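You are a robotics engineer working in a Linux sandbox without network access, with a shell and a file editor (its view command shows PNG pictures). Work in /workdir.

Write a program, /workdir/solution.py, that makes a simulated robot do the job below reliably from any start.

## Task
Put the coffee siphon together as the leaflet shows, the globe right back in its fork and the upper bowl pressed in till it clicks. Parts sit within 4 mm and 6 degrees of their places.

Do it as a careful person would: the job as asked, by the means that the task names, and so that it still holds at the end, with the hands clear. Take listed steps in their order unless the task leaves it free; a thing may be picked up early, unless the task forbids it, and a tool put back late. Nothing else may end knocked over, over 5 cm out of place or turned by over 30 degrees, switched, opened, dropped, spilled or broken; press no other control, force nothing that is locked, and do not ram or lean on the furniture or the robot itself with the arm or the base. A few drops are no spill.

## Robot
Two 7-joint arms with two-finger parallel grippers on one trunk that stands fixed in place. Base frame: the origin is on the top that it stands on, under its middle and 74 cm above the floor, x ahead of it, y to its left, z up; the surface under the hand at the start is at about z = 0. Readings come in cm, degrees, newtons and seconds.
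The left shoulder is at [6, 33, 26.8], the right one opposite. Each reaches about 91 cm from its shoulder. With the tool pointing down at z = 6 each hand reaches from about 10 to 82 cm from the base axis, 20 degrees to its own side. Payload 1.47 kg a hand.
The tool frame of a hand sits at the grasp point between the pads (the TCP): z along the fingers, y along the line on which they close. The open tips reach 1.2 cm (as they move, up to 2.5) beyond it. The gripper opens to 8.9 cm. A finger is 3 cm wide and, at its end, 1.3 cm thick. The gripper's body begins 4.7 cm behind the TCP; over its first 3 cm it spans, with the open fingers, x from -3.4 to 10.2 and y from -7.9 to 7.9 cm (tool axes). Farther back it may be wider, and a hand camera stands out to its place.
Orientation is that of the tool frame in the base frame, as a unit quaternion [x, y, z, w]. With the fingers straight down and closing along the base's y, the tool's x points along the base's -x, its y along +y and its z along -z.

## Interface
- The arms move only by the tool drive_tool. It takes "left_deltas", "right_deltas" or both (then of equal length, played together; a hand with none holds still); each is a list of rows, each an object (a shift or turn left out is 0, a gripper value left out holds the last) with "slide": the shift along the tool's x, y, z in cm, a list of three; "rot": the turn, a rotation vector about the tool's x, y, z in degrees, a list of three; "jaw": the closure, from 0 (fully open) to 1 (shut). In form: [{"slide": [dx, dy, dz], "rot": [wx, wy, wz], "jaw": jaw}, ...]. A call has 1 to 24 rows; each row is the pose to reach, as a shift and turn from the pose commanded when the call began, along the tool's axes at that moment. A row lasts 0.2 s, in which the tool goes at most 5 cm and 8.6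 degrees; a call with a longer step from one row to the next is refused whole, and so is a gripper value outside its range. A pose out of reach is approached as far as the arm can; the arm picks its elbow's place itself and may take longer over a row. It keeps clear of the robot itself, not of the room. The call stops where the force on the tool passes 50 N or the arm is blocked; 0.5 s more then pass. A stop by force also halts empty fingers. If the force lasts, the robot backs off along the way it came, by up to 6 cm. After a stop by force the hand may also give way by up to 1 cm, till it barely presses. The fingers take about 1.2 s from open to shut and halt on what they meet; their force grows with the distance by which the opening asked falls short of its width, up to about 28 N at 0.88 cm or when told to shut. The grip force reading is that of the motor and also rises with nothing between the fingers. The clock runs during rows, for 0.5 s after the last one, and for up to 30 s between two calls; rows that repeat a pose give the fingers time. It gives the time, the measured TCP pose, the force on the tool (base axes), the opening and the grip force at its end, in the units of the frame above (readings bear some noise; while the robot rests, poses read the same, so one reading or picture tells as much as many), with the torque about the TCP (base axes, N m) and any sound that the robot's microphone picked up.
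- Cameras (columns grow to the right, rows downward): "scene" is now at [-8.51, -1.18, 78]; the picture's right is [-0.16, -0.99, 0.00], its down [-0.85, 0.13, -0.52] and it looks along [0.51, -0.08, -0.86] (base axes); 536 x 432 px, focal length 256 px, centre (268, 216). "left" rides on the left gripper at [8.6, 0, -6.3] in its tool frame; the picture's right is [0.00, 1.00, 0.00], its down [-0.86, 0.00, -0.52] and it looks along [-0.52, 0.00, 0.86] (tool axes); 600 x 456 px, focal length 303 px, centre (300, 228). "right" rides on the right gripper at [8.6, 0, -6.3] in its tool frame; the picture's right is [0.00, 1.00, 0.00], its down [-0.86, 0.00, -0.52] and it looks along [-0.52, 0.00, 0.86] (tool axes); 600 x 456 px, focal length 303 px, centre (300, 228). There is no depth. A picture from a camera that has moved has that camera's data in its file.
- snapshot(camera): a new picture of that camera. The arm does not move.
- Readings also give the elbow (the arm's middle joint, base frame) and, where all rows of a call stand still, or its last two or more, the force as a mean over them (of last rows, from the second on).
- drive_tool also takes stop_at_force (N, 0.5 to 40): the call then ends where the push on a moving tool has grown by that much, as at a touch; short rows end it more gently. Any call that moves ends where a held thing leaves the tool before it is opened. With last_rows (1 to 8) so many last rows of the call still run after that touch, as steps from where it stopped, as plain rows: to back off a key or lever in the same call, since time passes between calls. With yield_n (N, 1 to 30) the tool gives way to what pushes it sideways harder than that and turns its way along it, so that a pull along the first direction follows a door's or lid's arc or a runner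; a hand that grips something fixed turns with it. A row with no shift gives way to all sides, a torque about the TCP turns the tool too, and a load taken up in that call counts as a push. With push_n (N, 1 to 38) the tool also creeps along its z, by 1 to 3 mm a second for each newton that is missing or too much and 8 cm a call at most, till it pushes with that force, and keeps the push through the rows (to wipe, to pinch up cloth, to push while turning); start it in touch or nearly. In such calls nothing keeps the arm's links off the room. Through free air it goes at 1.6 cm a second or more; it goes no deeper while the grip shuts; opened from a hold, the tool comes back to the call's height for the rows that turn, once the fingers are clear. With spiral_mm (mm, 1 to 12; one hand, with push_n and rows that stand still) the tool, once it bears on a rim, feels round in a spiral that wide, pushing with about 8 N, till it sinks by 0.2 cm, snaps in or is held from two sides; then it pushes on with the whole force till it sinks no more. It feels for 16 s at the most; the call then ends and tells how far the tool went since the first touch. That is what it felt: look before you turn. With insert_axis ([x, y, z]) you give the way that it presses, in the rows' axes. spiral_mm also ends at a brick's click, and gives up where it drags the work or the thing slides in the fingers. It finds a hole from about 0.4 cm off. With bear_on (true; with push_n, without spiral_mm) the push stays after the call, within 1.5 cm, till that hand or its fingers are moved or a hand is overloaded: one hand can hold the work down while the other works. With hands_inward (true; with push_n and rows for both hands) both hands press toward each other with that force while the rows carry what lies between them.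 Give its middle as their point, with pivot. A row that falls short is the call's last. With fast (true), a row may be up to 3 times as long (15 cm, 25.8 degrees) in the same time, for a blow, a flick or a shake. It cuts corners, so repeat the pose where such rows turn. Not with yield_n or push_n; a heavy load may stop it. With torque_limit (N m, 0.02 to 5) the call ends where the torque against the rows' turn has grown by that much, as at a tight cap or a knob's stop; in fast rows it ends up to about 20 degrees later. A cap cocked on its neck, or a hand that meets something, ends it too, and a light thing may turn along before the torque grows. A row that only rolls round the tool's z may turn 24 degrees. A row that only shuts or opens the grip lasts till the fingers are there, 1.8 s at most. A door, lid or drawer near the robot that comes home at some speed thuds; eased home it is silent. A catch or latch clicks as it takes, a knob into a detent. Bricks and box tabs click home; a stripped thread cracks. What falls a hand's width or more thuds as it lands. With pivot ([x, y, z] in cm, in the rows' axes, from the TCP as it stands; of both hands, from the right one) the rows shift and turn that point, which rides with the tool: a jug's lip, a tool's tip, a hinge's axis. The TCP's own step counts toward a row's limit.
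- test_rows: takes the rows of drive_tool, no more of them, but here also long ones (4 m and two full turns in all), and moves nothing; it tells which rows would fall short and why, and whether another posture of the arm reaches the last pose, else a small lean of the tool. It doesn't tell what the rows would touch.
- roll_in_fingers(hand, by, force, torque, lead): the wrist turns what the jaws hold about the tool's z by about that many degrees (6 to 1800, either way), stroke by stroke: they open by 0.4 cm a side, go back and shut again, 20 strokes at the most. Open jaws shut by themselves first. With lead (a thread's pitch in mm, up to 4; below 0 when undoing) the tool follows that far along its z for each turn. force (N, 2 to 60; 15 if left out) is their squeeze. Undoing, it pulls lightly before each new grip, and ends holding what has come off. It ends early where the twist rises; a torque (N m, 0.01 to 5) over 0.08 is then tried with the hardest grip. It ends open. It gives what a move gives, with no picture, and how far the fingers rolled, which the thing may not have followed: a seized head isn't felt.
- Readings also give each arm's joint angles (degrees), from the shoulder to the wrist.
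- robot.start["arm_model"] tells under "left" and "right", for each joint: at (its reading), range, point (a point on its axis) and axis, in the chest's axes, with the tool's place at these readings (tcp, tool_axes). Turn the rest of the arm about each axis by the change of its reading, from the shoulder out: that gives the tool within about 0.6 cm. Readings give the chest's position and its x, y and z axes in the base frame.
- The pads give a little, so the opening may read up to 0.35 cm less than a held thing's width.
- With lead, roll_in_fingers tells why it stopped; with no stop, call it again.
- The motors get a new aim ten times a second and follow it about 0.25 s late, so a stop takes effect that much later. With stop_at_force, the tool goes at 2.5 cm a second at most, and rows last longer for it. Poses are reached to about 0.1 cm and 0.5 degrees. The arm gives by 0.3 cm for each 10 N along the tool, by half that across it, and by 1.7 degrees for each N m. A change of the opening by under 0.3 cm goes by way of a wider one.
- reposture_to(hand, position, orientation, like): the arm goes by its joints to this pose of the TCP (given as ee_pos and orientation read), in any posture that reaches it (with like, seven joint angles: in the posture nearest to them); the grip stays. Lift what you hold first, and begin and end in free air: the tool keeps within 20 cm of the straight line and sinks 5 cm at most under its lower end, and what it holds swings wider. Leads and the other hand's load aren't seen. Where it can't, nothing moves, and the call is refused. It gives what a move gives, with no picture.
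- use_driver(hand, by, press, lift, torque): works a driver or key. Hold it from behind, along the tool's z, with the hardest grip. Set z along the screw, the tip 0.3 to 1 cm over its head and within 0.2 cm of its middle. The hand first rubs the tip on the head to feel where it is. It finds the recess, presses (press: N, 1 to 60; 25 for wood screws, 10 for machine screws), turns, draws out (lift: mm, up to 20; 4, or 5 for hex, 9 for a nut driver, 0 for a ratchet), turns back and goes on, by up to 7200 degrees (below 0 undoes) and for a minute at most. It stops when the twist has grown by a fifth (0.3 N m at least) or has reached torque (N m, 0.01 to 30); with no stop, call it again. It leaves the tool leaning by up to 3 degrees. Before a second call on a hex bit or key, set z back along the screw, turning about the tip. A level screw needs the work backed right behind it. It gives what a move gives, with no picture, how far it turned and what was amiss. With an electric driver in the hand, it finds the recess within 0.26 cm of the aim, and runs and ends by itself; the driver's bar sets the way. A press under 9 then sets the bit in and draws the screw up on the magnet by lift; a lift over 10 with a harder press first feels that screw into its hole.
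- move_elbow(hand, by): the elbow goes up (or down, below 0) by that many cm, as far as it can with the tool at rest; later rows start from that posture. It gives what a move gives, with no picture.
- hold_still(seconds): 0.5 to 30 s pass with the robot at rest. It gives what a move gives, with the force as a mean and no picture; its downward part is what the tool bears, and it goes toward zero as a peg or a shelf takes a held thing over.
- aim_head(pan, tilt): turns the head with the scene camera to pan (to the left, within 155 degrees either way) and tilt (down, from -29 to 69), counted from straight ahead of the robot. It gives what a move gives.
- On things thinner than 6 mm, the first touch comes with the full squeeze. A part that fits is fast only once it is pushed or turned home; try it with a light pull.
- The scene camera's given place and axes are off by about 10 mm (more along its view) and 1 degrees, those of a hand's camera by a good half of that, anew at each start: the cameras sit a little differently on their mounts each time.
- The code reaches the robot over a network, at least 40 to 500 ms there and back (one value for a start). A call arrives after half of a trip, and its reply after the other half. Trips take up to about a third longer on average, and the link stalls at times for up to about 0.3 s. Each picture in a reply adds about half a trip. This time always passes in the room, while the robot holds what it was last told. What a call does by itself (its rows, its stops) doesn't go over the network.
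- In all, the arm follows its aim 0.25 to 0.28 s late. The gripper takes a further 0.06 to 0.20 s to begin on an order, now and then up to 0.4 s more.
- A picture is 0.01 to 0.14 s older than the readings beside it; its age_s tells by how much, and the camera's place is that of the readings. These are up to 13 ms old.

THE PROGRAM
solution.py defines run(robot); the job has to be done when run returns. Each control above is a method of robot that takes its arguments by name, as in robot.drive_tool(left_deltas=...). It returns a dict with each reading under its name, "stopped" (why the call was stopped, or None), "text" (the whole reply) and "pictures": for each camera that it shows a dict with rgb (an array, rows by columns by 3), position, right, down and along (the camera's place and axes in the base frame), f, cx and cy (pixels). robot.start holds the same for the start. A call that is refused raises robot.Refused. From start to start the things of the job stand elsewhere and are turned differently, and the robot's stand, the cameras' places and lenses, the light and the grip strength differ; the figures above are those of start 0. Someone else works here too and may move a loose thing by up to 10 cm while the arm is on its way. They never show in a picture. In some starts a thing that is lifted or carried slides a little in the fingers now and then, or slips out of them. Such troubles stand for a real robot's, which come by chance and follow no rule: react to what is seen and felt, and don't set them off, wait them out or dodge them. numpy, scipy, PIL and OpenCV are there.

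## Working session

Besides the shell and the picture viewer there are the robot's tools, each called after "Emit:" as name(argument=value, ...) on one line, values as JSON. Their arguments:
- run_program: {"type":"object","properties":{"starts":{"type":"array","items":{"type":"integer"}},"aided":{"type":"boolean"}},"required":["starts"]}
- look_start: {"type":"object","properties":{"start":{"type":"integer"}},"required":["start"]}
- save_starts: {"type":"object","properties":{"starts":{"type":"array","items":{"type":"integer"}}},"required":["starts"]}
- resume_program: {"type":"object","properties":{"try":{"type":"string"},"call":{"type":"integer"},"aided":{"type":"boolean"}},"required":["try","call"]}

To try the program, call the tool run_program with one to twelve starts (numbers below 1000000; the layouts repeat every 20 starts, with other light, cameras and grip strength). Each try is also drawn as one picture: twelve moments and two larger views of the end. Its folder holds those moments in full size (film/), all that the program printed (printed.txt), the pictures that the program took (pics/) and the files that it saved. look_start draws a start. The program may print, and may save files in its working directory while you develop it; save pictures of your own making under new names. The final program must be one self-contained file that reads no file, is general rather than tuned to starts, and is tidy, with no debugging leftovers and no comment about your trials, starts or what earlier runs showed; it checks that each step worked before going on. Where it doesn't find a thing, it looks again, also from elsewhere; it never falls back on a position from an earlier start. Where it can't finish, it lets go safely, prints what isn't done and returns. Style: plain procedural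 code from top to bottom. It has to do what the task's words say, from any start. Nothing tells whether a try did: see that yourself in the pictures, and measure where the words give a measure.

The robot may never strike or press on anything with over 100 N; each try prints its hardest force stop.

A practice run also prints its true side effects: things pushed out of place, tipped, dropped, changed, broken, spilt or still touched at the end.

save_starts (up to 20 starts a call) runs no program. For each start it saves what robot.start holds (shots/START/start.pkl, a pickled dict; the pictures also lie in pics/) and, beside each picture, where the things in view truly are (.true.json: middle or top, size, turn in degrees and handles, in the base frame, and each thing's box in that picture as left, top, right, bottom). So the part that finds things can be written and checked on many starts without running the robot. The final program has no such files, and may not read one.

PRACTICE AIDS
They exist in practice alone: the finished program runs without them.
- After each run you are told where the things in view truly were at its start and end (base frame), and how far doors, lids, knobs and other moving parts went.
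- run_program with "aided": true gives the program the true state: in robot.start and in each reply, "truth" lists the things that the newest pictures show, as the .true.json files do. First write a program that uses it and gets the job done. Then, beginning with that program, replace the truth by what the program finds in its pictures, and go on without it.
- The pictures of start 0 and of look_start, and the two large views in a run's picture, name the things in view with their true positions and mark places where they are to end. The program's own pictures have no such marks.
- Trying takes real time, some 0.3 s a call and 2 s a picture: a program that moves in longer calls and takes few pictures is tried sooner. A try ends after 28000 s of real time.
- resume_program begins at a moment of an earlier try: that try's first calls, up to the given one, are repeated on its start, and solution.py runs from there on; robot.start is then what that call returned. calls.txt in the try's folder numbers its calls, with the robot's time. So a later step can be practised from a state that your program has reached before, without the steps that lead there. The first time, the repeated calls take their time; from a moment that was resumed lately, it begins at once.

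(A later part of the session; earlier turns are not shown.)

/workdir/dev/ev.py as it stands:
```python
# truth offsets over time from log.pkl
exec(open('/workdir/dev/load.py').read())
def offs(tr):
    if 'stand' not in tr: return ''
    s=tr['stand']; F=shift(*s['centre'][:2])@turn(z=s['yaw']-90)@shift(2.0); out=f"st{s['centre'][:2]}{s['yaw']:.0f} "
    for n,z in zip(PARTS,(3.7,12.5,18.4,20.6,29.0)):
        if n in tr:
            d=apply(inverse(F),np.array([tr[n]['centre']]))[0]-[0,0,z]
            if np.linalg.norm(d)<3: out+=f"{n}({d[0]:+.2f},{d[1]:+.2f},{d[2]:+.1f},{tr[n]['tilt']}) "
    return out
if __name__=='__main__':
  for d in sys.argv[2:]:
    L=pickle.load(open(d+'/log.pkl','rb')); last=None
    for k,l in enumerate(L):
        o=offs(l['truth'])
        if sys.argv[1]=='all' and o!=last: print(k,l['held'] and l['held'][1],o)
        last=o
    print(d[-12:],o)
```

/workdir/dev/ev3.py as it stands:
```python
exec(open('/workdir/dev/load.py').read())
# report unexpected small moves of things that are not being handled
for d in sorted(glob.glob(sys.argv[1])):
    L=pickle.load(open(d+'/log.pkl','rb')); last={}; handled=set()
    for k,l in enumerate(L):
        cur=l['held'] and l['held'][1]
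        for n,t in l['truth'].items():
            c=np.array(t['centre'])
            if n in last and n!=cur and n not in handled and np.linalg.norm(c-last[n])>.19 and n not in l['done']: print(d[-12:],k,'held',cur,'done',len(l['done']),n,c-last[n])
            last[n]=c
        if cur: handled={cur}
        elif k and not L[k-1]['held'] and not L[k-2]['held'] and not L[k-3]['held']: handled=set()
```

```bash
cd /workdir && ./build.sh dbg && wc -l solution.py && ls runs | tail -5 && cat build.sh && cat dev/dbg.py | head -120
```

```text
2093 solution.py
2093 solution.py
029_start123
030_start123
031_start123
032_start17
032_start2
#!/bin/bash
cd /workdir; cat src/[a-z]_*.py > solution.py
[ "$1" = dbg ] && cat dev/dbg.py >> solution.py
[ -n "$2" ] && echo "RESUME='$2'" >> solution.py
[ -n "$3" ] && echo "UNTIL='$3'" >> solution.py
python3 -c "exec(open('/workdir/solution.py').read())" && wc -l solution.py


# ======== DEV ONLY
import pickle,time,builtins
np.set_printoptions(precision=2,suppress=True,linewidth=200,legacy='1.25')
NAMES={'siphon stand':'stand','spirit burner':'burner','glass globe':'globe','filter rod':'rod','siphon lid':'lid','upper bowl':'bowl','leaflet':'leaflet','wooden bowl rest':'rest'}
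TRUTH={};N=[0];LAST=[0];LOG=[];T0=time.time();VERB=[0]
def P(*a):
    with open('log.txt','a') as f: builtins.print(f"[{N[0]} t{state['reading']['time_s']:.0f} p{len(LOG)}]",*a,file=f)
def print(*a):
    P('##',*a); builtins.print(N[0],*a)
    if 'Trouble' in a[0]: save(f't{N[0]}')
def rd(h):
    r=state['reading']; return f"w{r[h+'_gripper_width']} g{r[h+'_grip_force']} F{r[h+'_force']} M{r[h+'_moment']} z{r[h+'_ee_pos'][2]}"
def txt(r): return [l for l in r['text'].split('\n') if l and not l.startswith(('left_','right_','chest','head','time','left joints','right joints','stopped'))]
_call=call
def call(control,**a):
    try: r=_call(control,**a)
    except Trouble as e:
        h=a.get('hand')
        if h:
            q=np.linspace(joints(h),a['like'],15); T=chain(h,q)[0][:,:3,3]; u=unit(T[-1]-T[0])
            P('REFUSED',h,joints(h).round(),np.round(a['like']),f'sink {min(T[0,2],T[-1,2])-T[:,2].min():.1f} dev {np.linalg.norm(np.cross(T-T[0],u),axis=1).max():.1f} self {arm_gap(h,q,{}).min():.1f}',T[0],T[-1],str(e)[25:120])
        raise
    finally: pass
    N[0]+=1; LAST[0]=r
    for t in r.get('truth') or []: TRUTH[NAMES.get(t['name'],t['name'])]=t
    if control=='reposture_to' and (abs(joints(a['hand'])-a['like']).max()>60 or np.linalg.norm(np.diff(chain(a['hand'],[joints(a['hand']),a['like']])[1][:,3],axis=0))>4): P('POSTURE off',a['hand'],joints(a['hand']).round(),np.round(a['like']))
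    h=a.get('hand') or ('left' if 'left_deltas' in a else 'right')
    if control in('drive_tool','reposture_to','hold_still') and (r.get('stopped') or txt(r) or VERB[0]): P('   ',control,h,rd(h),str(r.get('stopped'))[:90],txt(r))
    return r
_look=snapshot
def snapshot(c):
    p=_look(c); q=dict(p); q['image']=None; q['rgb']=cv2.imencode('.png',LAST[0]['pictures'][c]['rgb'])[1]
    LOG.append(dict(pic=q,things=dict(state['things']),truth=dict(TRUTH),held=state['held'],errors=dict(state['errors']),done=list(state['done']),reading={k:v for k,v in state['reading'].items() if k not in('pictures','text')})); return p
def tr(n,T=None):
    if n not in TRUTH or (T is None and n not in state['things']): return ''
    t=TRUTH[n]; T=state['things'][n] if T is None else T
    return f"err{centre_of(n,T)-np.array(t['centre'])} tilt {angle_between(T[:3,2],UP):.1f}/{t['tilt']}"
SUP=[None]
_fit=fit
def fit(*a,**k):
    r=_fit(*a,**k); SUP[0]=r; return r
def sup(): return ' '.join(f'{n}:{s:.2f}/{c:.0f}' for n,(s,c) in SUP[0][1].items())
def wrap(name,before=None,after=None):
    f=globals()[name]
    def g(*a,**k):
        b=before(*a,**k) if before else None
        try: r=f(*a,**k)
        except Trouble as e:
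            if name in('confirm','measure'): P('  ',name,'raised',sup())
            raise
        if after: after(r,b,*a,**k)
        return r
    globals()[name]=g
def tilt_of(p): return np.degrees(np.arctan2(-p[0,2],-p[2,2]))
def save(tag): pickle.dump({k:v for k,v in state.items() if k!='robot'},open(f'state_{tag}.pkl','wb'))
wrap('survey',None,lambda r,b:P('survey',state['done'],' '.join(f"{n}{centre_of(n,T).round(1)}@{angle_between(T[:3,2],UP):.0f}" for n,T in state['things'].items()),f'real {time.time()-T0:.0f}'))
wrap('install',lambda n:(P('INSTALL',n,f'real {time.time()-T0:.0f}'),save(N[0])))
wrap('take',lambda n,pl:pl and P(' take',n,pl[0][1],f"cost {pl[0][0]:.1f} tilt {tilt_of(pl[0][2]['pose']):.0f} w {pl[0][3][2]:.1f}"),lambda r,b,n,pl:P('  lifted',rd(state['held'][0])))
wrap('confirm',lambda p,n:state['things'][n],lambda r,b,p,n:P('  confirm',sup(),centre_of(n,state['things'][n])-centre_of(n,b),tr(n)))
wrap('bring',None,lambda r,b,w:P('  brought',f'{r[0][0]:.1f}',r[0][2] if np.isscalar(r[0][2]) else r[0][2][:3,3],rd(state['held'][0])))
wrap('measure',lambda p,first:(state['held'][2],state['things'][HOST[state['held'][1]]]),lambda r,b,p,first:P('  measure',r,len(p),sup(),'slid',to_twist(state['held'][2]@inverse(b[0]))[[0,1,2,4]] if 0 else to_twist(inverse(b[0])@state['held'][2])[[0,1,2,4]],'host',(state['things'][HOST[state['held'][1]]]-b[1])[:3,3],tr(state['held'][1])))
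wrap('insert',None,lambda r,b,spin:P('  insert',r,rd(state['held'][0]),'off',to_twist(inverse(way_in(state['held'][1],state['held'][2],spin)[3])@state['things'][state['held'][1]])[:5]))
wrap('in_place',None,lambda r,b,p,n:P('  in_place',n,r,len(p),sup(),centre_of(n,SUP[0][0][n])-centre_of(n,seat(n)),f"{angle_between(SUP[0][0][n][:3,2],UP):.1f}",tr(n,SUP[0][0][n])))
wrap('follow_globe',None,lambda r,b,p:P('  follow_globe',len(p),sup(),f'creep {creep():.2f}'))
wrap('ways_to_push',None,lambda r,b:P(' PUSH',len(r),f'creep {creep():.2f}'))
wrap('press_home',lambda h:VERB.__setitem__(0,1),lambda r,b,h:VERB.__setitem__(0,0))
wrap('move_aside',None,lambda r,b,*a:P(' aside',a,r))
wrap('recognise',None,lambda r,b,p,n,c,*a,**k:(not r or state['troubles']) and c and P('  recognise',n,r,len(c),sup()))
wrap('examine',None,lambda r,b,p,n,l:P('  examined',n,n in state['things'] and centre_of(n,state['things'][n]),sup(),tr(n),TRUTH.get(n,{}).get('centre')))
wrap('seems_gone',None,lambda r,b,p,n:r and P('  seems_gone',n,[q['camera'] for q in p],sup(),tr(n)))
DROPS={}
_take=take
def take(n,pl):
    _take(n,pl)
    if DROPS.get(n):
        DROPS[n]-=1; h=state['held'][0]; rng=np.random.default_rng(N[0]+int(state['reading']['time_s']*100)); T=tool_pose(h); w=opening(h)
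        for _ in range(200):
            v=np.r_[rng.uniform(-3,3,2),rng.uniform(-.3,1.5)]; r=rng.uniform(-4.5,4.5,3)
            poses=np.array([shift(*v*k)@T@turn(*r*k) for k in range(1,6)])
            q,ok=follow(h,joints(h)[None],poses[None])
            if ok[0] and world_gap(moved(poses,carried_balls(h,w+1.5)),surroundings(n)).min()>2 and arm_gap(h,q[0],surroundings(n)).min()>1.5: break
        else: poses=np.array([T]*5)
        rows=[dict(slide=d[:3].tolist(),rot=d[3:].tolist()) for d in [to_twist(inverse(T)@p) for p in poses]]; rows[1]['jaw']=float(np.clip(1-(w+1.5)/OPEN,0,1))
        r=call('drive_tool',**{h+'_deltas':rows}); state['aim'][h]=tool_pose(h) if r['stopped'] else poses[-1]
        call('drive_tool',**{h+'_deltas':[dict(jaw=rows[1]['jaw'])]}); pause(1); set_opening(h,0); P('DROPPED',n,tool_pose(h)[:3,3]); check_hold()
_run=run
def run(robot):
    try:
        if RESUME:
            state.update(pickle.load(open(RESUME,'rb')),robot=robot,reading=robot.start,sounds=[]); N[0]=int(RESUME.split('_')[-1][:-4].lstrip('t')); state['troubles']=[]; state.setdefault('doubted',set()); state.setdefault('missed',set()); state.setdefault('failed',[])
            while len(state['troubles'])<MOST_TROUBLES:
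                try:
                    if state['troubles'] or '_t' in RESUME.split('/')[-1] : take_stock()
                    assemble()
                    break
                except Trouble as e: print(f'Trouble: {e}'); state['troubles'].append(1)
                except ZeroDivisionError: break
        else: _run(robot)
    finally:
        pickle.dump(LOG,open('log.pkl','wb')); P(f'real {time.time()-T0:.0f}')
_install=install
def install(n):
    _install(n); (n==UNTIL) and 1/0
RESUME=None;UNTIL=None
MOST_TROUBLES=8;MOST_ALIKE=3
```

Emit:
run_program(starts=[160,161,162,163,164,165,166,167,168,174,175,179], aided=true)

```text
start 160: the program ran to its end; ended at 972 s after 472 calls; force stops 0; side effects: none; picture: runs/033_start160/film.png
truly, at the start (base frame, cm): siphon stand middle [36.4, -17.7, 8.9], turned 53.0 degrees; spirit burner middle [44.7, -6.9, 2.3], turned 21.0 degrees; glass globe middle [55.6, -23.6, 5.6], turned 129.0 degrees; filter rod middle [24.0, 10.1, 12.1], turned 128.0 degrees; siphon lid middle [46.2, 5.3, 1.6], turned 172.0 degrees; upper bowl middle [24.9, -5.0, 2.8], turned -155.0 degrees; leaflet middle [39.5, -48.3, 13.3], turned 133.0 degrees; wooden bowl rest middle [26.8, 6.5, 5.2], turned 128.0 degrees
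truly, at the end (base frame, cm): siphon stand middle [36.4, -17.7, 8.9], turned 53.0 degrees; spirit burner middle [38.0, -18.9, 3.7], turned 35.0 degrees; glass globe middle [37.9, -18.9, 12.5], turned 108.0 degrees; siphon lid middle [37.9, -18.9, 29.0], turned 128.0 degrees; upper bowl middle [37.9, -18.9, 18.4], turned -122.0 degrees; leaflet middle [39.5, -48.3, 13.3], turned 133.0 degrees
334 Trouble: the lid is no longer in the fingers.
472 The siphon is put together.

start 161: the program ran to its end; ended at 726 s after 392 calls; force stops 0; side effects: none; picture: runs/033_start161/film.png
truly, at the start (base frame, cm): siphon stand middle [38.5, -21.5, 8.9], turned 65.0 degrees; spirit burner middle [67.1, -32.1, 2.3], turned 18.0 degrees; glass globe middle [55.8, -39.0, 5.6], turned 57.0 degrees; filter rod middle [20.5, 0.2, 12.1], turned 133.0 degrees; siphon lid middle [60.0, -12.9, 1.6], turned -176.0 degrees; upper bowl middle [33.1, -4.4, 2.5], turned -154.0 degrees; wooden bowl rest middle [23.6, -3.1, 5.2], turned 133.0 degrees; leaflet middle [46.2, -59.2, 13.3], turned 133.0 degrees
truly, at the end (base frame, cm): siphon stand middle [38.5, -21.5, 8.9], turned 65.0 degrees; spirit burner middle [40.4, -22.3, 3.7], turned 97.0 degrees; glass globe middle [40.4, -22.4, 12.5], turned 50.0 degrees; siphon lid middle [40.4, -22.4, 29.0], turned 173.0 degrees; upper bowl middle [40.4, -22.4, 18.4], turned -170.0 degrees; leaflet middle [46.0, -59.4, 13.3], turned 133.0 degrees
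392 The siphon is put together.

start 162: the program ran to its end; ended at 679 s after 376 calls; force stops 0; side effects: none; picture: runs/033_start162/film.png
truly, at the start (base frame, cm): siphon stand middle [33.3, -14.4, 8.9], turned 122.0 degrees; spirit burner middle [62.9, -15.2, 2.3], turned -23.0 degrees; glass globe middle [58.3, -31.6, 5.6], turned -59.0 degrees; filter rod middle [32.7, 17.6, 12.1], turned 100.0 degrees; siphon lid middle [16.7, 10.0, 1.6], turned 85.0 degrees; upper bowl middle [56.8, -2.8, 2.5], turned 35.0 degrees; leaflet middle [44.4, -52.3, 13.3], turned 137.0 degrees; wooden bowl rest middle [33.5, 13.2, 5.2], turned 100.0 degrees
truly, at the end (base frame, cm): siphon stand middle [33.3, -14.4, 8.9], turned 122.0 degrees; spirit burner middle [35.1, -13.4, 3.7], turned -22.0 degrees; glass globe middle [35.1, -13.3, 12.5], turned -52.0 degrees; siphon lid middle [35.1, -13.3, 29.0], turned 43.0 degrees; upper bowl middle [35.1, -13.3, 18.4], turned -75.0 degrees; leaflet middle [44.4, -52.3, 13.3], turned 137.0 degrees; wooden bowl rest middle [33.5, 13.2, 5.2], turned 100.0 degrees
376 The siphon is put together.

start 163: the program ran to its end; ended at 958 s after 471 calls; force stops 0; side effects: none; picture: runs/033_start163/film.png
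truly, at the start (base frame, cm): siphon stand middle [35.9, -24.0, 8.9], turned -144.0 degrees; spirit burner middle [37.9, -3.2, 2.3], turned -56.0 degrees; glass globe middle [53.1, -31.2, 5.6], turned -174.0 degrees; filter rod middle [23.8, 13.8, 12.1], turned 123.0 degrees; siphon lid middle [49.6, -18.5, 1.6], turned 59.0 degrees; upper bowl middle [33.6, -0.8, 2.5], turned -34.0 degrees; leaflet middle [39.1, -55.4, 13.3], turned 133.0 degrees; wooden bowl rest middle [26.2, 10.1, 5.2], turned 123.0 degrees
truly, at the end (base frame, cm): siphon stand middle [35.9, -24.0, 8.9], turned -144.0 degrees; spirit burner middle [34.8, -22.4, 3.7], turned 22.0 degrees; glass globe middle [34.8, -22.3, 12.5], turned -148.0 degrees; siphon lid middle [34.7, -22.3, 29.0], turned 47.0 degrees; upper bowl middle [34.8, -22.3, 18.4], turned 137.0 degrees; leaflet middle [39.1, -55.4, 13.3], turned 133.0 degrees
337 Trouble: the lid is not where it was.
471 The siphon is put together.

start 164: the program ran to its end; ended at 817 s after 433 calls; force stops 0; side effects: none; picture: runs/033_start164/film.png
truly, at the start (base frame, cm): siphon stand middle [34.7, -14.9, 8.9], turned 115.0 degrees; spirit burner middle [64.6, -27.0, 2.3], turned -76.0 degrees; glass globe middle [56.1, -16.7, 5.6], turned -74.0 degrees; filter rod middle [26.4, 7.0, 12.1], turned 111.0 degrees; siphon lid middle [50.2, -5.5, 1.6], turned -142.0 degrees; upper bowl middle [22.8, -5.8, 2.5], turned -168.0 degrees; wooden bowl rest middle [28.0, 2.8, 5.2], turned 111.0 degrees; leaflet middle [46.0, -56.8, 13.3], turned 124.0 degrees
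truly, at the end (base frame, cm): siphon stand middle [34.7, -14.9, 8.9], turned 115.0 degrees; spirit burner middle [36.5, -14.1, 3.7], turned -50.0 degrees; glass globe middle [36.4, -14.0, 12.5], turned -80.0 degrees; siphon lid middle [36.4, -14.0, 29.0], turned -159.0 degrees; upper bowl middle [36.4, -14.0, 18.4], turned -103.0 degrees; leaflet middle [46.0, -56.8, 13.3], turned 124.0 degrees
68 Trouble: the left arm stopped: stopped in row 7 (left hand): the arm was blocked (arm near the other arm); the commanded pose is now the measured one.
433 The siphon is put together.

start 165: the program ran to its end; ended at 800 s after 417 calls; force stops 0; side effects: none; picture: runs/033_start165/film.png
truly, at the start (base frame, cm): siphon stand middle [36.1, -18.5, 8.9], turned 134.0 degrees; spirit burner middle [48.4, -28.6, 2.3], turned -76.0 degrees; glass globe middle [58.2, -20.8, 5.6], turned -48.0 degrees; filter rod middle [18.1, 3.1, 12.1], turned 145.0 degrees; siphon lid middle [43.6, 0.8, 1.6], turned 9.0 degrees; upper bowl middle [28.7, -6.8, 2.5], turned -40.0 degrees; leaflet middle [44.3, -52.6, 13.3], turned 132.0 degrees; wooden bowl rest middle [21.7, 0.6, 5.2], turned 145.0 degrees
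truly, at the end (base frame, cm): siphon stand middle [36.1, -18.5, 8.9], turned 134.0 degrees; spirit burner middle [37.5, -17.2, 3.7], turned -86.0 degrees; glass globe middle [37.5, -17.2, 12.5], turned -30.0 degrees; siphon lid middle [37.5, -17.2, 29.0], turned 2.0 degrees; upper bowl middle [37.5, -17.2, 18.4], turned -23.0 degrees; leaflet middle [44.3, -52.6, 13.3], turned 132.0 degrees
417 The siphon is put together.

start 166: the program ran to its end; ended at 1580 s after 772 calls; force stops 0; side effects: none; picture: runs/033_start166/film.png
truly, at the start (base frame, cm): siphon stand middle [22.3, -10.8, 8.9], turned 43.0 degrees; spirit burner middle [42.0, -15.9, 2.3], turned -124.0 degrees; glass globe middle [47.5, -24.1, 5.6], turned 114.0 degrees; filter rod middle [8.6, 9.6, 12.1], turned 134.0 degrees; siphon lid middle [26.2, 10.3, 1.6], turned -106.0 degrees; upper bowl middle [38.5, -1.2, 2.5], turned -49.0 degrees; leaflet middle [41.3, -53.1, 13.3], turned 147.0 degrees; wooden bowl rest middle [11.7, 6.3, 5.2], turned 134.0 degrees
truly, at the end (base frame, cm): siphon stand middle [14.5, -13.8, 8.9], turned 66.0 degrees; spirit burner middle [16.3, -14.6, 3.7], turned -177.0 degrees; glass globe middle [16.2, -14.6, 12.5], turned -170.0 degrees; siphon lid middle [16.1, -14.6, 29.0], turned -143.0 degrees; upper bowl middle [16.2, -14.6, 18.4], turned 11.0 degrees; leaflet middle [41.3, -53.1, 13.3], turned 147.0 degrees
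64 Trouble: the stand is not where it was.
243 Trouble: the globe does not go in.
338 Trouble: the bowl is no longer in the fingers.
410 Trouble: the bowl is no longer in the fingers.
639 Trouble: the lid is no longer in the fingers.
772 The siphon is put together.

start 167: the program ran to its end; ended at 853 s after 478 calls; force stops 0; side effects: none; picture: runs/033_start167/film.png
truly, at the start (base frame, cm): siphon stand middle [6.2, -12.5, 8.9], turned 88.0 degrees; spirit burner middle [7.1, 19.9, 2.3], turned 50.0 degrees; glass globe middle [23.9, 4.9, 5.6], turned -122.0 degrees; filter rod middle [28.2, -31.4, 12.1], turned -69.0 degrees; siphon lid middle [7.9, 8.9, 1.6], turned 170.0 degrees; upper bowl middle [25.3, -7.9, 2.5], turned -129.0 degrees; wooden bowl rest middle [26.6, -27.2, 5.2], turned -69.0 degrees; leaflet middle [48.7, 14.0, 13.3], turned -95.0 degrees
truly, at the end (base frame, cm): siphon stand middle [6.2, -12.5, 8.9], turned 88.0 degrees; spirit burner middle [8.3, -12.6, 3.7], turned 108.0 degrees; glass globe middle [8.1, -12.6, 12.5], turned 169.0 degrees; siphon lid middle [8.1, -12.6, 29.0], turned 151.0 degrees; upper bowl middle [8.1, -12.6, 18.4], turned -36.0 degrees
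478 The siphon is put together.

start 168: the program ran to its end; ended at 680 s after 370 calls; force stops 0; side effects: none; picture: runs/033_start168/film.png
truly, at the start (base frame, cm): siphon stand middle [34.5, -13.4, 8.9], turned 15.0 degrees; spirit burner middle [60.8, -10.5, 2.3], turned -169.0 degrees; glass globe middle [48.7, -28.3, 5.6], turned 116.0 degrees; filter rod middle [16.9, 15.5, 12.1], turned 162.0 degrees; siphon lid middle [43.8, 10.1, 1.6], turned -56.0 degrees; upper bowl middle [22.0, 6.9, 2.7], turned -28.0 degrees; leaflet middle [38.9, -53.0, 13.3], turned 126.0 degrees; wooden bowl rest middle [21.2, 14.1, 5.2], turned 162.0 degrees
truly, at the end (base frame, cm): siphon stand middle [34.5, -13.4, 8.9], turned 15.0 degrees; spirit burner middle [35.0, -15.2, 3.7], turned 129.0 degrees; glass globe middle [35.0, -15.2, 12.5], turned 133.0 degrees; siphon lid middle [35.0, -15.3, 29.0], turned -71.0 degrees; upper bowl middle [35.0, -15.2, 18.4], turned 2.0 degrees; leaflet middle [38.9, -53.0, 13.3], turned 126.0 degrees
370 The siphon is put together.

start 174: the program ran to its end; ended at 701 s after 386 calls; force stops 0; side effects: none; picture: runs/033_start174/film.png
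truly, at the start (base frame, cm): siphon stand middle [38.2, -11.3, 8.9], turned 135.0 degrees; spirit burner middle [54.3, -28.7, 2.3], turned 43.0 degrees; glass globe middle [39.0, -29.6, 5.6], turned 142.0 degrees; filter rod middle [24.3, 15.4, 12.1], turned 143.0 degrees; siphon lid middle [47.9, 3.8, 1.6], turned 123.0 degrees; upper bowl middle [34.6, 4.1, 2.5], turned 144.0 degrees; wooden bowl rest middle [28.0, 12.7, 5.2], turned 143.0 degrees; leaflet middle [34.5, -54.6, 13.3], turned 138.0 degrees
truly, at the end (base frame, cm): siphon stand middle [38.2, -11.3, 8.9], turned 135.0 degrees; spirit burner middle [39.6, -9.9, 3.7], turned 89.0 degrees; glass globe middle [39.5, -9.9, 12.5], turned -169.0 degrees; siphon lid middle [39.6, -9.8, 29.0], turned 110.0 degrees; upper bowl middle [39.5, -9.9, 18.4], turned -143.0 degrees; leaflet middle [34.5, -54.6, 13.3], turned 138.0 degrees
386 The siphon is put together.

start 175: the program ran to its end; ended at 1266 s after 598 calls; force stops 0; side effects: none; picture: runs/033_start175/film.png
truly, at the start (base frame, cm): siphon stand middle [37.8, -18.3, 8.9], turned -43.0 degrees; spirit burner middle [48.2, -6.1, 2.3], turned -35.0 degrees; glass globe middle [57.6, -25.4, 5.6], turned 170.0 degrees; filter rod middle [15.9, 1.4, 12.1], turned 131.0 degrees; siphon lid middle [36.4, 10.9, 1.6], turned -97.0 degrees; upper bowl middle [13.9, -7.9, 2.8], turned 123.0 degrees; leaflet middle [36.5, -52.8, 13.3], turned 132.0 degrees; wooden bowl rest middle [18.9, -2.0, 5.2], turned 131.0 degrees
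truly, at the end (base frame, cm): siphon stand middle [37.8, -18.3, 8.9], turned -43.0 degrees; spirit burner middle [36.5, -19.8, 3.7], turned 130.0 degrees; glass globe middle [36.4, -19.7, 12.5], turned 152.0 degrees; siphon lid middle [36.5, -19.6, 29.0], turned -116.0 degrees; upper bowl middle [36.4, -19.7, 18.4], turned -100.0 degrees; leaflet middle [36.5, -52.8, 13.3], turned 132.0 degrees
45 Trouble: the burner is not where it was.
173 Trouble: the globe is no longer in the fingers.
330 Trouble: the bowl is not where it was.
598 The siphon is put together.

start 179: the program ran to its end; ended at 924 s after 481 calls; force stops 0; side effects: none; picture: runs/033_start179/film.png
truly, at the start (base frame, cm): siphon stand middle [44.2, -15.3, 8.9], turned -50.0 degrees; spirit burner middle [57.0, -1.8, 2.3], turned -104.0 degrees; glass globe middle [55.5, -26.6, 5.6], turned 135.0 degrees; filter rod middle [25.8, 8.9, 12.1], turned 122.0 degrees; siphon lid middle [31.3, 19.7, 1.6], turned 152.0 degrees; upper bowl middle [37.9, 0.0, 2.5], turned 120.0 degrees; wooden bowl rest middle [28.3, 5.1, 5.2], turned 122.0 degrees; leaflet middle [48.9, -60.5, 13.3], turned 123.0 degrees
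truly, at the end (base frame, cm): siphon stand middle [44.2, -15.3, 8.9], turned -50.0 degrees; spirit burner middle [42.7, -16.6, 3.7], turned -91.0 degrees; glass globe middle [42.6, -16.6, 12.5], turned -161.0 degrees; siphon lid middle [42.7, -16.5, 29.0], turned 98.0 degrees; upper bowl middle [42.6, -16.6, 18.4], turned 58.0 degrees
83 Trouble: the burner is no longer in the fingers.
481 The siphon is put together.
```

```bash
cd /workdir && export OMP_NUM_THREADS=1 OPENBLAS_NUM_THREADS=1 && grep -n -E "leant|POSTURE|out of reach|REFUSED|Trouble|fell short|blocked" runs/033_*/log.txt | cut -c1-330; python3 dev/ev.py end runs/033_* ; python3 dev/ev3.py 'runs/033_*'
```

```text
runs/033_start160/log.txt:66:[334 t673 p78] ## Trouble: the lid is no longer in the fingers.
runs/033_start163/log.txt:73:[337 t674 p77] ## Trouble: the lid is not where it was.
runs/033_start164/log.txt:8:[67 t151 p17]     drive_tool left w8.89 g0.0 F[1.2, 0.1, 0.2] M[0.0, 0.09, 0.0] z21.44 stopped in row 7 (left hand): the arm was blocked (arm near the other arm); the commanded  ['left hand out of reach, approached as far as the arm can: row 6 (row 6: the arm would meet the other arm; short by 1.1 cm 
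runs/033_start164/log.txt:10:[68 t153 p17] ## Trouble: the left arm stopped: stopped in row 7 (left hand): the arm was blocked (arm near the other arm); the commanded pose is now the measured one.
runs/033_start166/log.txt:10:[64 t135 p19] ## Trouble: the stand is not where it was.
runs/033_start166/log.txt:39:[243 t503 p70] ## Trouble: the globe does not go in.
runs/033_start166/log.txt:59:[338 t676 p92] ## Trouble: the bowl is no longer in the fingers.
runs/033_start166/log.txt:76:[410 t845 p109] ## Trouble: the bowl is no longer in the fingers.
runs/033_start166/log.txt:123:[639 t1305 p165] ## Trouble: the lid is no longer in the fingers.
runs/033_start167/log.txt:8:[64 t148 p15] POSTURE off right [ 74. -65.  -8. 133. -81.  70.  29.] [ 115.  -72.  -11.  133. -101.  105.   29.]
runs/033_start167/log.txt:14:[113 t222 p26] POSTURE off left [ 71. -25. -22.  91. 140. -79. -73.] [-35. -59.  21. 123.  33.  71.  47.]
runs/033_start174/log.txt:19:[125 t242 p32] POSTURE off left [  26.  -62.   -4.  141.   11.   45. -119.] [ 47. -65. -14. 141. -14.  46. -99.]
runs/033_start175/log.txt:5:[45 t100 p11] ## Trouble: the burner is not where it was.
runs/033_start175/log.txt:33:[173 t376 p41] ## Trouble: the globe is no longer in the fingers.
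runs/033_start175/log.txt:61:[305 t664 p74]     drive_tool left w3.05 g27.4 F[0.2, -0.1, -0.1] M[-0.03, 0.02, 0.0] z15.16 None ['left hand out of reach, approached as far as the arm can: row 2 (row 2: the arm would meet the other arm; short by 3.4 cm and 2.0 degrees)']
runs/033_start175/log.txt:67:[330 t734 p78] ## Trouble: the bowl is not where it was.
runs/033_start179/log.txt:13:[71 t187 p15]     drive_tool right w7.48 g0.2 F[-0.4, -0.4, 0.5] M[0.01, 0.05, 0.01] z5.94 None ['the right forearm leant on something, up to 18 N']
runs/033_start179/log.txt:18:[83 t210 p18] ## Trouble: the burner is no longer in the fingers.
033_start160 st[36.4, -17.7]53 burner(-0.00,+0.00,+0.0,0) globe(-0.08,-0.06,+0.0,0) bowl(-0.08,-0.06,+0.0,0) rod(-0.10,-0.20,+0.0,0) lid(-0.08,-0.06,+0.0,0) 
033_start161 st[38.5, -21.5]65 burner(+0.06,+0.08,+0.0,0) globe(+0.10,-0.01,+0.0,0) bowl(+0.10,-0.01,+0.0,0) rod(+0.01,-0.05,+0.0,0) lid(+0.10,-0.01,+0.0,0) 
033_start162 st[33.3, -14.4]122 burner(+0.06,-0.11,+0.0,0) globe(+0.11,-0.02,+0.0,0) bowl(+0.11,-0.02,+0.0,0) rod(+0.16,+0.06,+0.0,0) lid(+0.11,-0.02,+0.0,0) 
033_start163 st[35.9, -24.0]-144 burner(-0.06,-0.05,-0.0,0) globe(+0.02,-0.11,-0.0,0) bowl(+0.02,-0.11,-0.0,0) rod(-0.06,-0.05,-0.0,0) lid(+0.08,-0.03,-0.0,0) 
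033_start164 st[34.7, -14.9]115 burner(-0.03,-0.04,+0.0,0) globe(-0.08,+0.10,+0.0,0) bowl(-0.08,+0.10,+0.0,0) rod(-0.08,+0.10,+0.0,0) lid(-0.08,+0.10,+0.0,0) 
033_start165 st[36.1, -18.5]134 burner(-0.09,-0.04,+0.0,0) globe(-0.09,-0.04,+0.0,0) bowl(-0.09,-0.04,+0.0,0) rod(+0.12,+0.04,+0.0,0) lid(-0.09,-0.04,+0.0,0) 
033_start166 st[14.5, -13.8]66 burner(-0.03,+0.00,-0.0,0) globe(-0.12,-0.04,-0.0,0) bowl(-0.12,-0.04,-0.0,0) rod(-0.12,-0.04,-0.0,0) lid(-0.21,-0.08,-0.0,0) 
033_start167 st[6.2, -12.5]88 burner(+0.10,-0.03,+0.0,0) globe(-0.10,-0.03,+0.0,0) bowl(-0.10,-0.03,+0.0,0) rod(+0.10,-0.03,+0.0,0) lid(-0.10,-0.03,+0.0,0) 
033_start168 st[34.5, -13.4]15 burner(-0.13,+0.02,+0.0,0) globe(-0.13,+0.02,+0.0,0) bowl(-0.13,+0.02,+0.0,0) rod(-0.04,-0.01,+0.0,0) lid(-0.04,-0.01,+0.0,0) 
033_start174 st[38.2, -11.3]135 burner(-0.02,+0.00,+0.0,0) globe(-0.09,+0.07,+0.0,0) bowl(-0.09,+0.07,+0.0,0) rod(-0.02,+0.14,+0.0,0) lid(+0.05,+0.07,+0.0,0) 
033_start175 st[37.8, -18.3]-43 burner(-0.02,+0.07,+0.0,0) globe(-0.02,-0.07,+0.0,0) bowl(-0.02,-0.07,+0.0,0) rod(-0.09,+0.00,+0.0,0) lid(-0.16,-0.06,+0.0,0) 
033_start179 st[44.2, -15.3]-50 burner(-0.02,+0.03,+0.0,0) globe(+0.06,-0.03,+0.0,0) bowl(+0.06,-0.03,+0.0,0) rod(+0.06,-0.03,+0.0,0) lid(-0.08,-0.04,+0.0,0) 
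033_start160 35 held None done 1 bowl [-0.3 -0.2  0. ]
033_start161 13 held burner done 0 leaflet [-0.2 -0.2  0. ]
033_start163 76 held None done 4 lid [ 3.7 -6.7  0. ]
033_start166 15 held burner done 0 stand [-7.8 -3.   0. ]
033_start166 15 held burner done 0 bowl [-0.3  0.4  0. ]
033_start166 92 held None done 2 bowl [-1.8  0.8  0. ]
033_start166 109 held None done 2 bowl [-2.4  2.   0. ]
033_start167 29 held globe done 1 bowl [0.3 0.4 0. ]
033_start175 10 held None done 0 burner [-6.7  3.8  0. ]
```

```bash
cd /workdir && cat src/e_move.py
```

```text
# ---------------------------------------------------------------- moving

CAMERA = shift(8.6, 0, -6.3) @ turn(y=-31.2) @ turn(z=90)
OUT_OF_REACH = "out of reach"


def surroundings(*without):
    return {name: T for name, T in state["things"].items() if name not in without}


def call(control, **arguments):
    """Use one of the robot's controls and keep its readings."""
    try:
        reply = getattr(state["robot"], control)(**arguments)
    except state["robot"].Refused as refusal:
        raise Trouble(f"{control} was refused: {refusal}") from refusal
    if "left_ee_pos" in reply:
        state["reading"] = reply
        state["sounds"] += re.findall(r"heard: (.*)", reply["text"])
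        if state["held"]:
            hand, name, hold = state["held"]
            state["things"][name] = tool_pose(hand) @ inverse(hold)
    return reply


def clicked():
    """Whether the bowl has been heard to click in, and not to pop out again."""
    heard = re.findall("snap|click|pop", " ".join(state["sounds"]))
    return bool(heard) and heard[-1] != "pop"


def pause(seconds=0.5):
    call("hold_still", seconds=seconds)


def check_hold():
    """Make sure that the part which is being carried is still between the fingers."""
    if state["held"]:
        hand, name, _ = state["held"]
        if state["reading"][hand + "_grip_force"] < 12 or state["reading"].get("stopped"):
            pause(1.5)
        if opening(hand) < 0.4 or state["reading"][hand + "_grip_force"] < 5:
            state["held"] = None
            del state["things"][name]
            state["doubted"].add(name)
            raise Trouble(f"the {name} is no longer in the fingers")


def snapshot(camera):
    return as_picture(camera, call("snapshot", camera=camera)["pictures"][camera])


def seems_gone(pictures, name):
    """Whether one of the pictures lacks a thing's edges where it should show them, and no other has them."""
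    loose, lacking = {name: on_table(name, state["things"][name], 0.3)}, False
    for picture in pictures:
        share, sought = fit([picture], state["things"], loose, (5, 3, 2))[1][name]
        if share > 0.5 and sought > 15:
            return False
        lacking |= share < 0.33 and sought > (40 if picture["camera"] in HANDS else 15)
    return lacking


def look(camera):
    """A picture, taken at rest. Once the things are known, it also has to show that none has been moved."""
    pause()
    check_hold()
    picture = snapshot(camera)
    watched = set() if "unseen" in state["things"] else set(state["things"]) - state["doubted"] - state["missed"]
    for name in sorted(watched - set(state["done"])):
        if seems_gone([picture], name) and seems_gone([snapshot(camera) for camera in CAMERA_SLACK], name):
            state["doubted"].add(name)
            state["missed"].add(name)
            raise Trouble(f"the {name} is not where it was")
    return picture


def drive(hand, poses, **options):
    """Move the tool through the poses, one row each. Returns why it stopped, or None."""
    for first in range(0, len(poses), 24):
        part = poses[first:first + 24]
        twists = [to_twist(inverse(state["aim"][hand]) @ T) for T in part]
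        rows = [{"slide": d[:3].tolist(), "rot": d[3:].tolist()} for d in twists]
        stopped = call("drive_tool", **{hand + "_deltas": rows}, **options)["stopped"]
        if not stopped and (abs(to_twist(inverse(part[-1]) @ tool_pose(hand))) > [2, 2, 2, 5, 5, 5]).any():
            stopped = OUT_OF_REACH
        state["aim"][hand] = tool_pose(hand) if stopped else part[-1]
        check_hold()
        if stopped:
            return stopped
    return None


def glide(hand, *poses, step=2.0, **options):
    """Move the tool in straight lines from pose to pose. Returns why it stopped, or None."""
    return drive(hand, polyline([state["aim"][hand], *poses], step, 2 * step)[1:], **options)


def home_in(hand, goal, **options):
    """Glide to a pose and take up what the arm lags behind its aim. Returns why it stopped, or None."""
    stopped = glide(hand, goal, **options)
    for _ in range(3):
        miss = inverse(tool_pose(hand)) @ goal
        if stopped or (abs(to_twist(miss)) < [0.04, 0.04, 0.04, 0.25, 0.25, 0.25]).all():
            break
        stopped = glide(hand, state["aim"][hand] @ miss, **options)
    return stopped


def set_opening(hand, width):
    call("drive_tool", **{hand + "_deltas": [{"jaw": float(np.clip(1 - width / OPEN, 0, 1))}]})


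def alike(hand, a, b, tolerance=4):
    """Whether two postures have the wrist the same way round, and their elbows this near."""
    elbows = chain(hand, [a, b])[1][:, 3]
    return np.linalg.norm(elbows[0] - elbows[1]) < tolerance and abs(a - b).max() < 60


def reposture(hand, end, goal):
    """Take the arm to a posture, in halves if the robot refuses the whole way. Tells whether it got there."""
    try:
        stopped = call("reposture_to", hand=hand, position=goal[:3, 3].tolist(), like=end.tolist(),
                       orientation=Rotation.from_matrix(goal[:3, :3]).as_quat().tolist())["stopped"]
    except Trouble:
        middle = (joints(hand) + end) / 2
        return (abs(end - middle).max() > 8 and reposture(hand, middle, chain(hand, middle)[0][0])
                and abs(joints(hand) - end).max() < 1.5 * abs(end - middle).max() and reposture(hand, end, goal))
    state["aim"][hand] = tool_pose(hand) if stopped else goal
    check_hold()
    if stopped:
        raise Trouble(f"the {hand} arm stopped: {stopped}")
    return alike(hand, joints(hand), end)


def postures_along(hand, path):
    """The postures that the arm takes as its tool is led from where it is along a path; None if it can't follow."""
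    postures, kept = follow(hand, joints(hand)[None], np.r_[[tool_pose(hand)], path][None])
    return postures[0, 1:] if kept[0] else None


def can_lead(hand, path, planned, things, tolerance):
    """Whether the arm, with its tool led along a path, keeps near the planned postures and about as clear as they."""
    led = postures_along(hand, path)
    return (led is not None and alike(hand, led[-1], planned[-1], tolerance)
            and (arm_gap(hand, led, things) > np.minimum(arm_gap(hand, planned, things) - 0.7, LEAST_BERTH)).all())


def lead(hand, path):
    """Lead the tool through free air along a path. Tells whether it got there."""
    stopped = glide(hand, *path, step=3.5)
    if stopped not in (None, OUT_OF_REACH):
        raise Trouble(f"the {hand} arm stopped: {stopped}")
    return not stopped


def pass_along(hand, route, onward, postures, things, may_lead):
    """Take the arm along a route to the start of an onward path with its postures. Tells whether it got there.

    Where the arm can follow, its tool is led: by its joints it may go to another posture than the one asked for.
    """
    stops = [q for a, b in zip(route, route[1:]) for q in np.linspace(a, b, int(abs(b - a).max() / 60) + 2)[1:]]
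    legs = [np.linspace(a, b, int(abs(b - a).max() / 6) + 2)[1:] for a, b in zip([route[0], *stops], stops)]
    paths = [chain(hand, leg)[0] for leg in legs]
    paths[-1][-1] = onward[0]
    for k, (leg, path) in enumerate(zip(legs, paths)):
        remaining = np.concatenate(paths[k:])
        if may_lead and can_lead(hand, np.r_[remaining, onward], np.concatenate([*legs[k:], postures]), things, 8):
            return lead(hand, remaining)
        led = may_lead and leg is not legs[-1] and can_lead(hand, path, leg, things, 5)
        if not (lead(hand, path) if led else reposture(hand, leg[-1], path[-1])):
            return False
    return True


def travel(options, things):
    """Take an arm to the start of the best that it can reach of (cost, hand, tool path, postures, opening or None).

    Where the robot refuses a route or leaves it, a new one is planned. Returns the option's index, or None.
    """
    order = list(range(len(options)))
    if options and "unseen" not in things:
        look("scene")
    for attempt in range(4):
        k, route = first_route([options[i] for i in order], things)
        if not route:
            break
        chosen = order.pop(k)
        _, hand, path, postures, width = options[chosen]
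        if width is not None:
            set_opening(hand, width)
        if pass_along(hand, route, path, postures, things, may_lead=attempt != 2):
            return chosen
        order = [i for i in order if options[i][1] == hand] + [chosen]
    return None


def go_to_one_of(hand, poses):
    """Take the empty hand to the easiest of the poses. Tells whether there was one."""
    things = surroundings()
    poses = poses[world_gap(moved(poses, carried_balls(hand)), things) > 2.5]
    ranked = rank_postures(hand, poses[:, None], things, joints(hand), 6)[:3] if len(poses) else []
    return travel([(cost, hand, poses[i, None], q, None) for cost, i, q in ranked], things) is not None


def view_poses(target, away, leans, bearings, rolls=range(0, 360, 30)):
    """Tool poses that aim the hand's camera at a point, leaning from straight above toward the bearings."""
    return np.array([shift(*target) @ turn(z=b) @ turn(y=lean) @ shift(z=away) @ turn(z=r - b) @ turn(x=180)
                     for lean in leans for b in bearings for r in rolls]) @ inverse(CAMERA)


def park(hand):
    """Fold an arm away, high and to its own side, with its camera on the table there."""
    side = 1 if hand == "left" else -1
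    for x, y in ((36, 48), (46, 36), (20, 52)):
        poses = view_poses((x, side * y, 0), 58, [20], [side * 130])
        if np.linalg.norm((tool_pose(hand) @ CAMERA - poses[0] @ CAMERA)[:3, 3]) < 2 or go_to_one_of(hand, poses):
            return


def withdraw(hand):
    """Draw a hand, with what it holds, out from among the things and up."""
    tool, balls = tool_pose(hand), carried_balls(hand)
    things = surroundings("unseen", *(state["held"] or ())[1:2])
    if tool[2, 3] > 40 and world_gap(moved(tool[None], balls), things)[0] > 2.5:
        return
    frame = state["things"].get("stand", np.eye(4))
    ways = [-tool[:3, 2]] + [(frame @ turn(z=a))[:3, 0] + 0.04 * UP for a in range(0, 360, 45)]
    rise, choices = shift(z=max(34 - tool[2, 3], 9)), []
    for out in [0 * UP] + [far * way for far in (4, 8, 14) for way in ways]:
        corners = [shift(*out) @ tool, rise @ shift(*out) @ tool]
        path = polyline([tool, *corners], 1.5, 1)[1:]
        postures, kept = follow(hand, joints(hand)[None], path[None, ::3])
        gaps = np.r_[world_gap(moved(path, balls), things), arm_gap(hand, postures[0], things)]
        choices.append((np.sum(np.maximum(0.5 - gaps, 0) ** 2) + 0.02 * np.linalg.norm(out) + 0.5 * (not kept[0]),
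                        corners))
    corners = min(choices, key=lambda choice: choice[0])[1]
    glide(hand, corners[0], shift(z=6) @ corners[0], stop_at_force=8)
    glide(hand, shift(z=corners[1][2, 3] - state["aim"][hand][2, 3]) @ state["aim"][hand], step=3)
```

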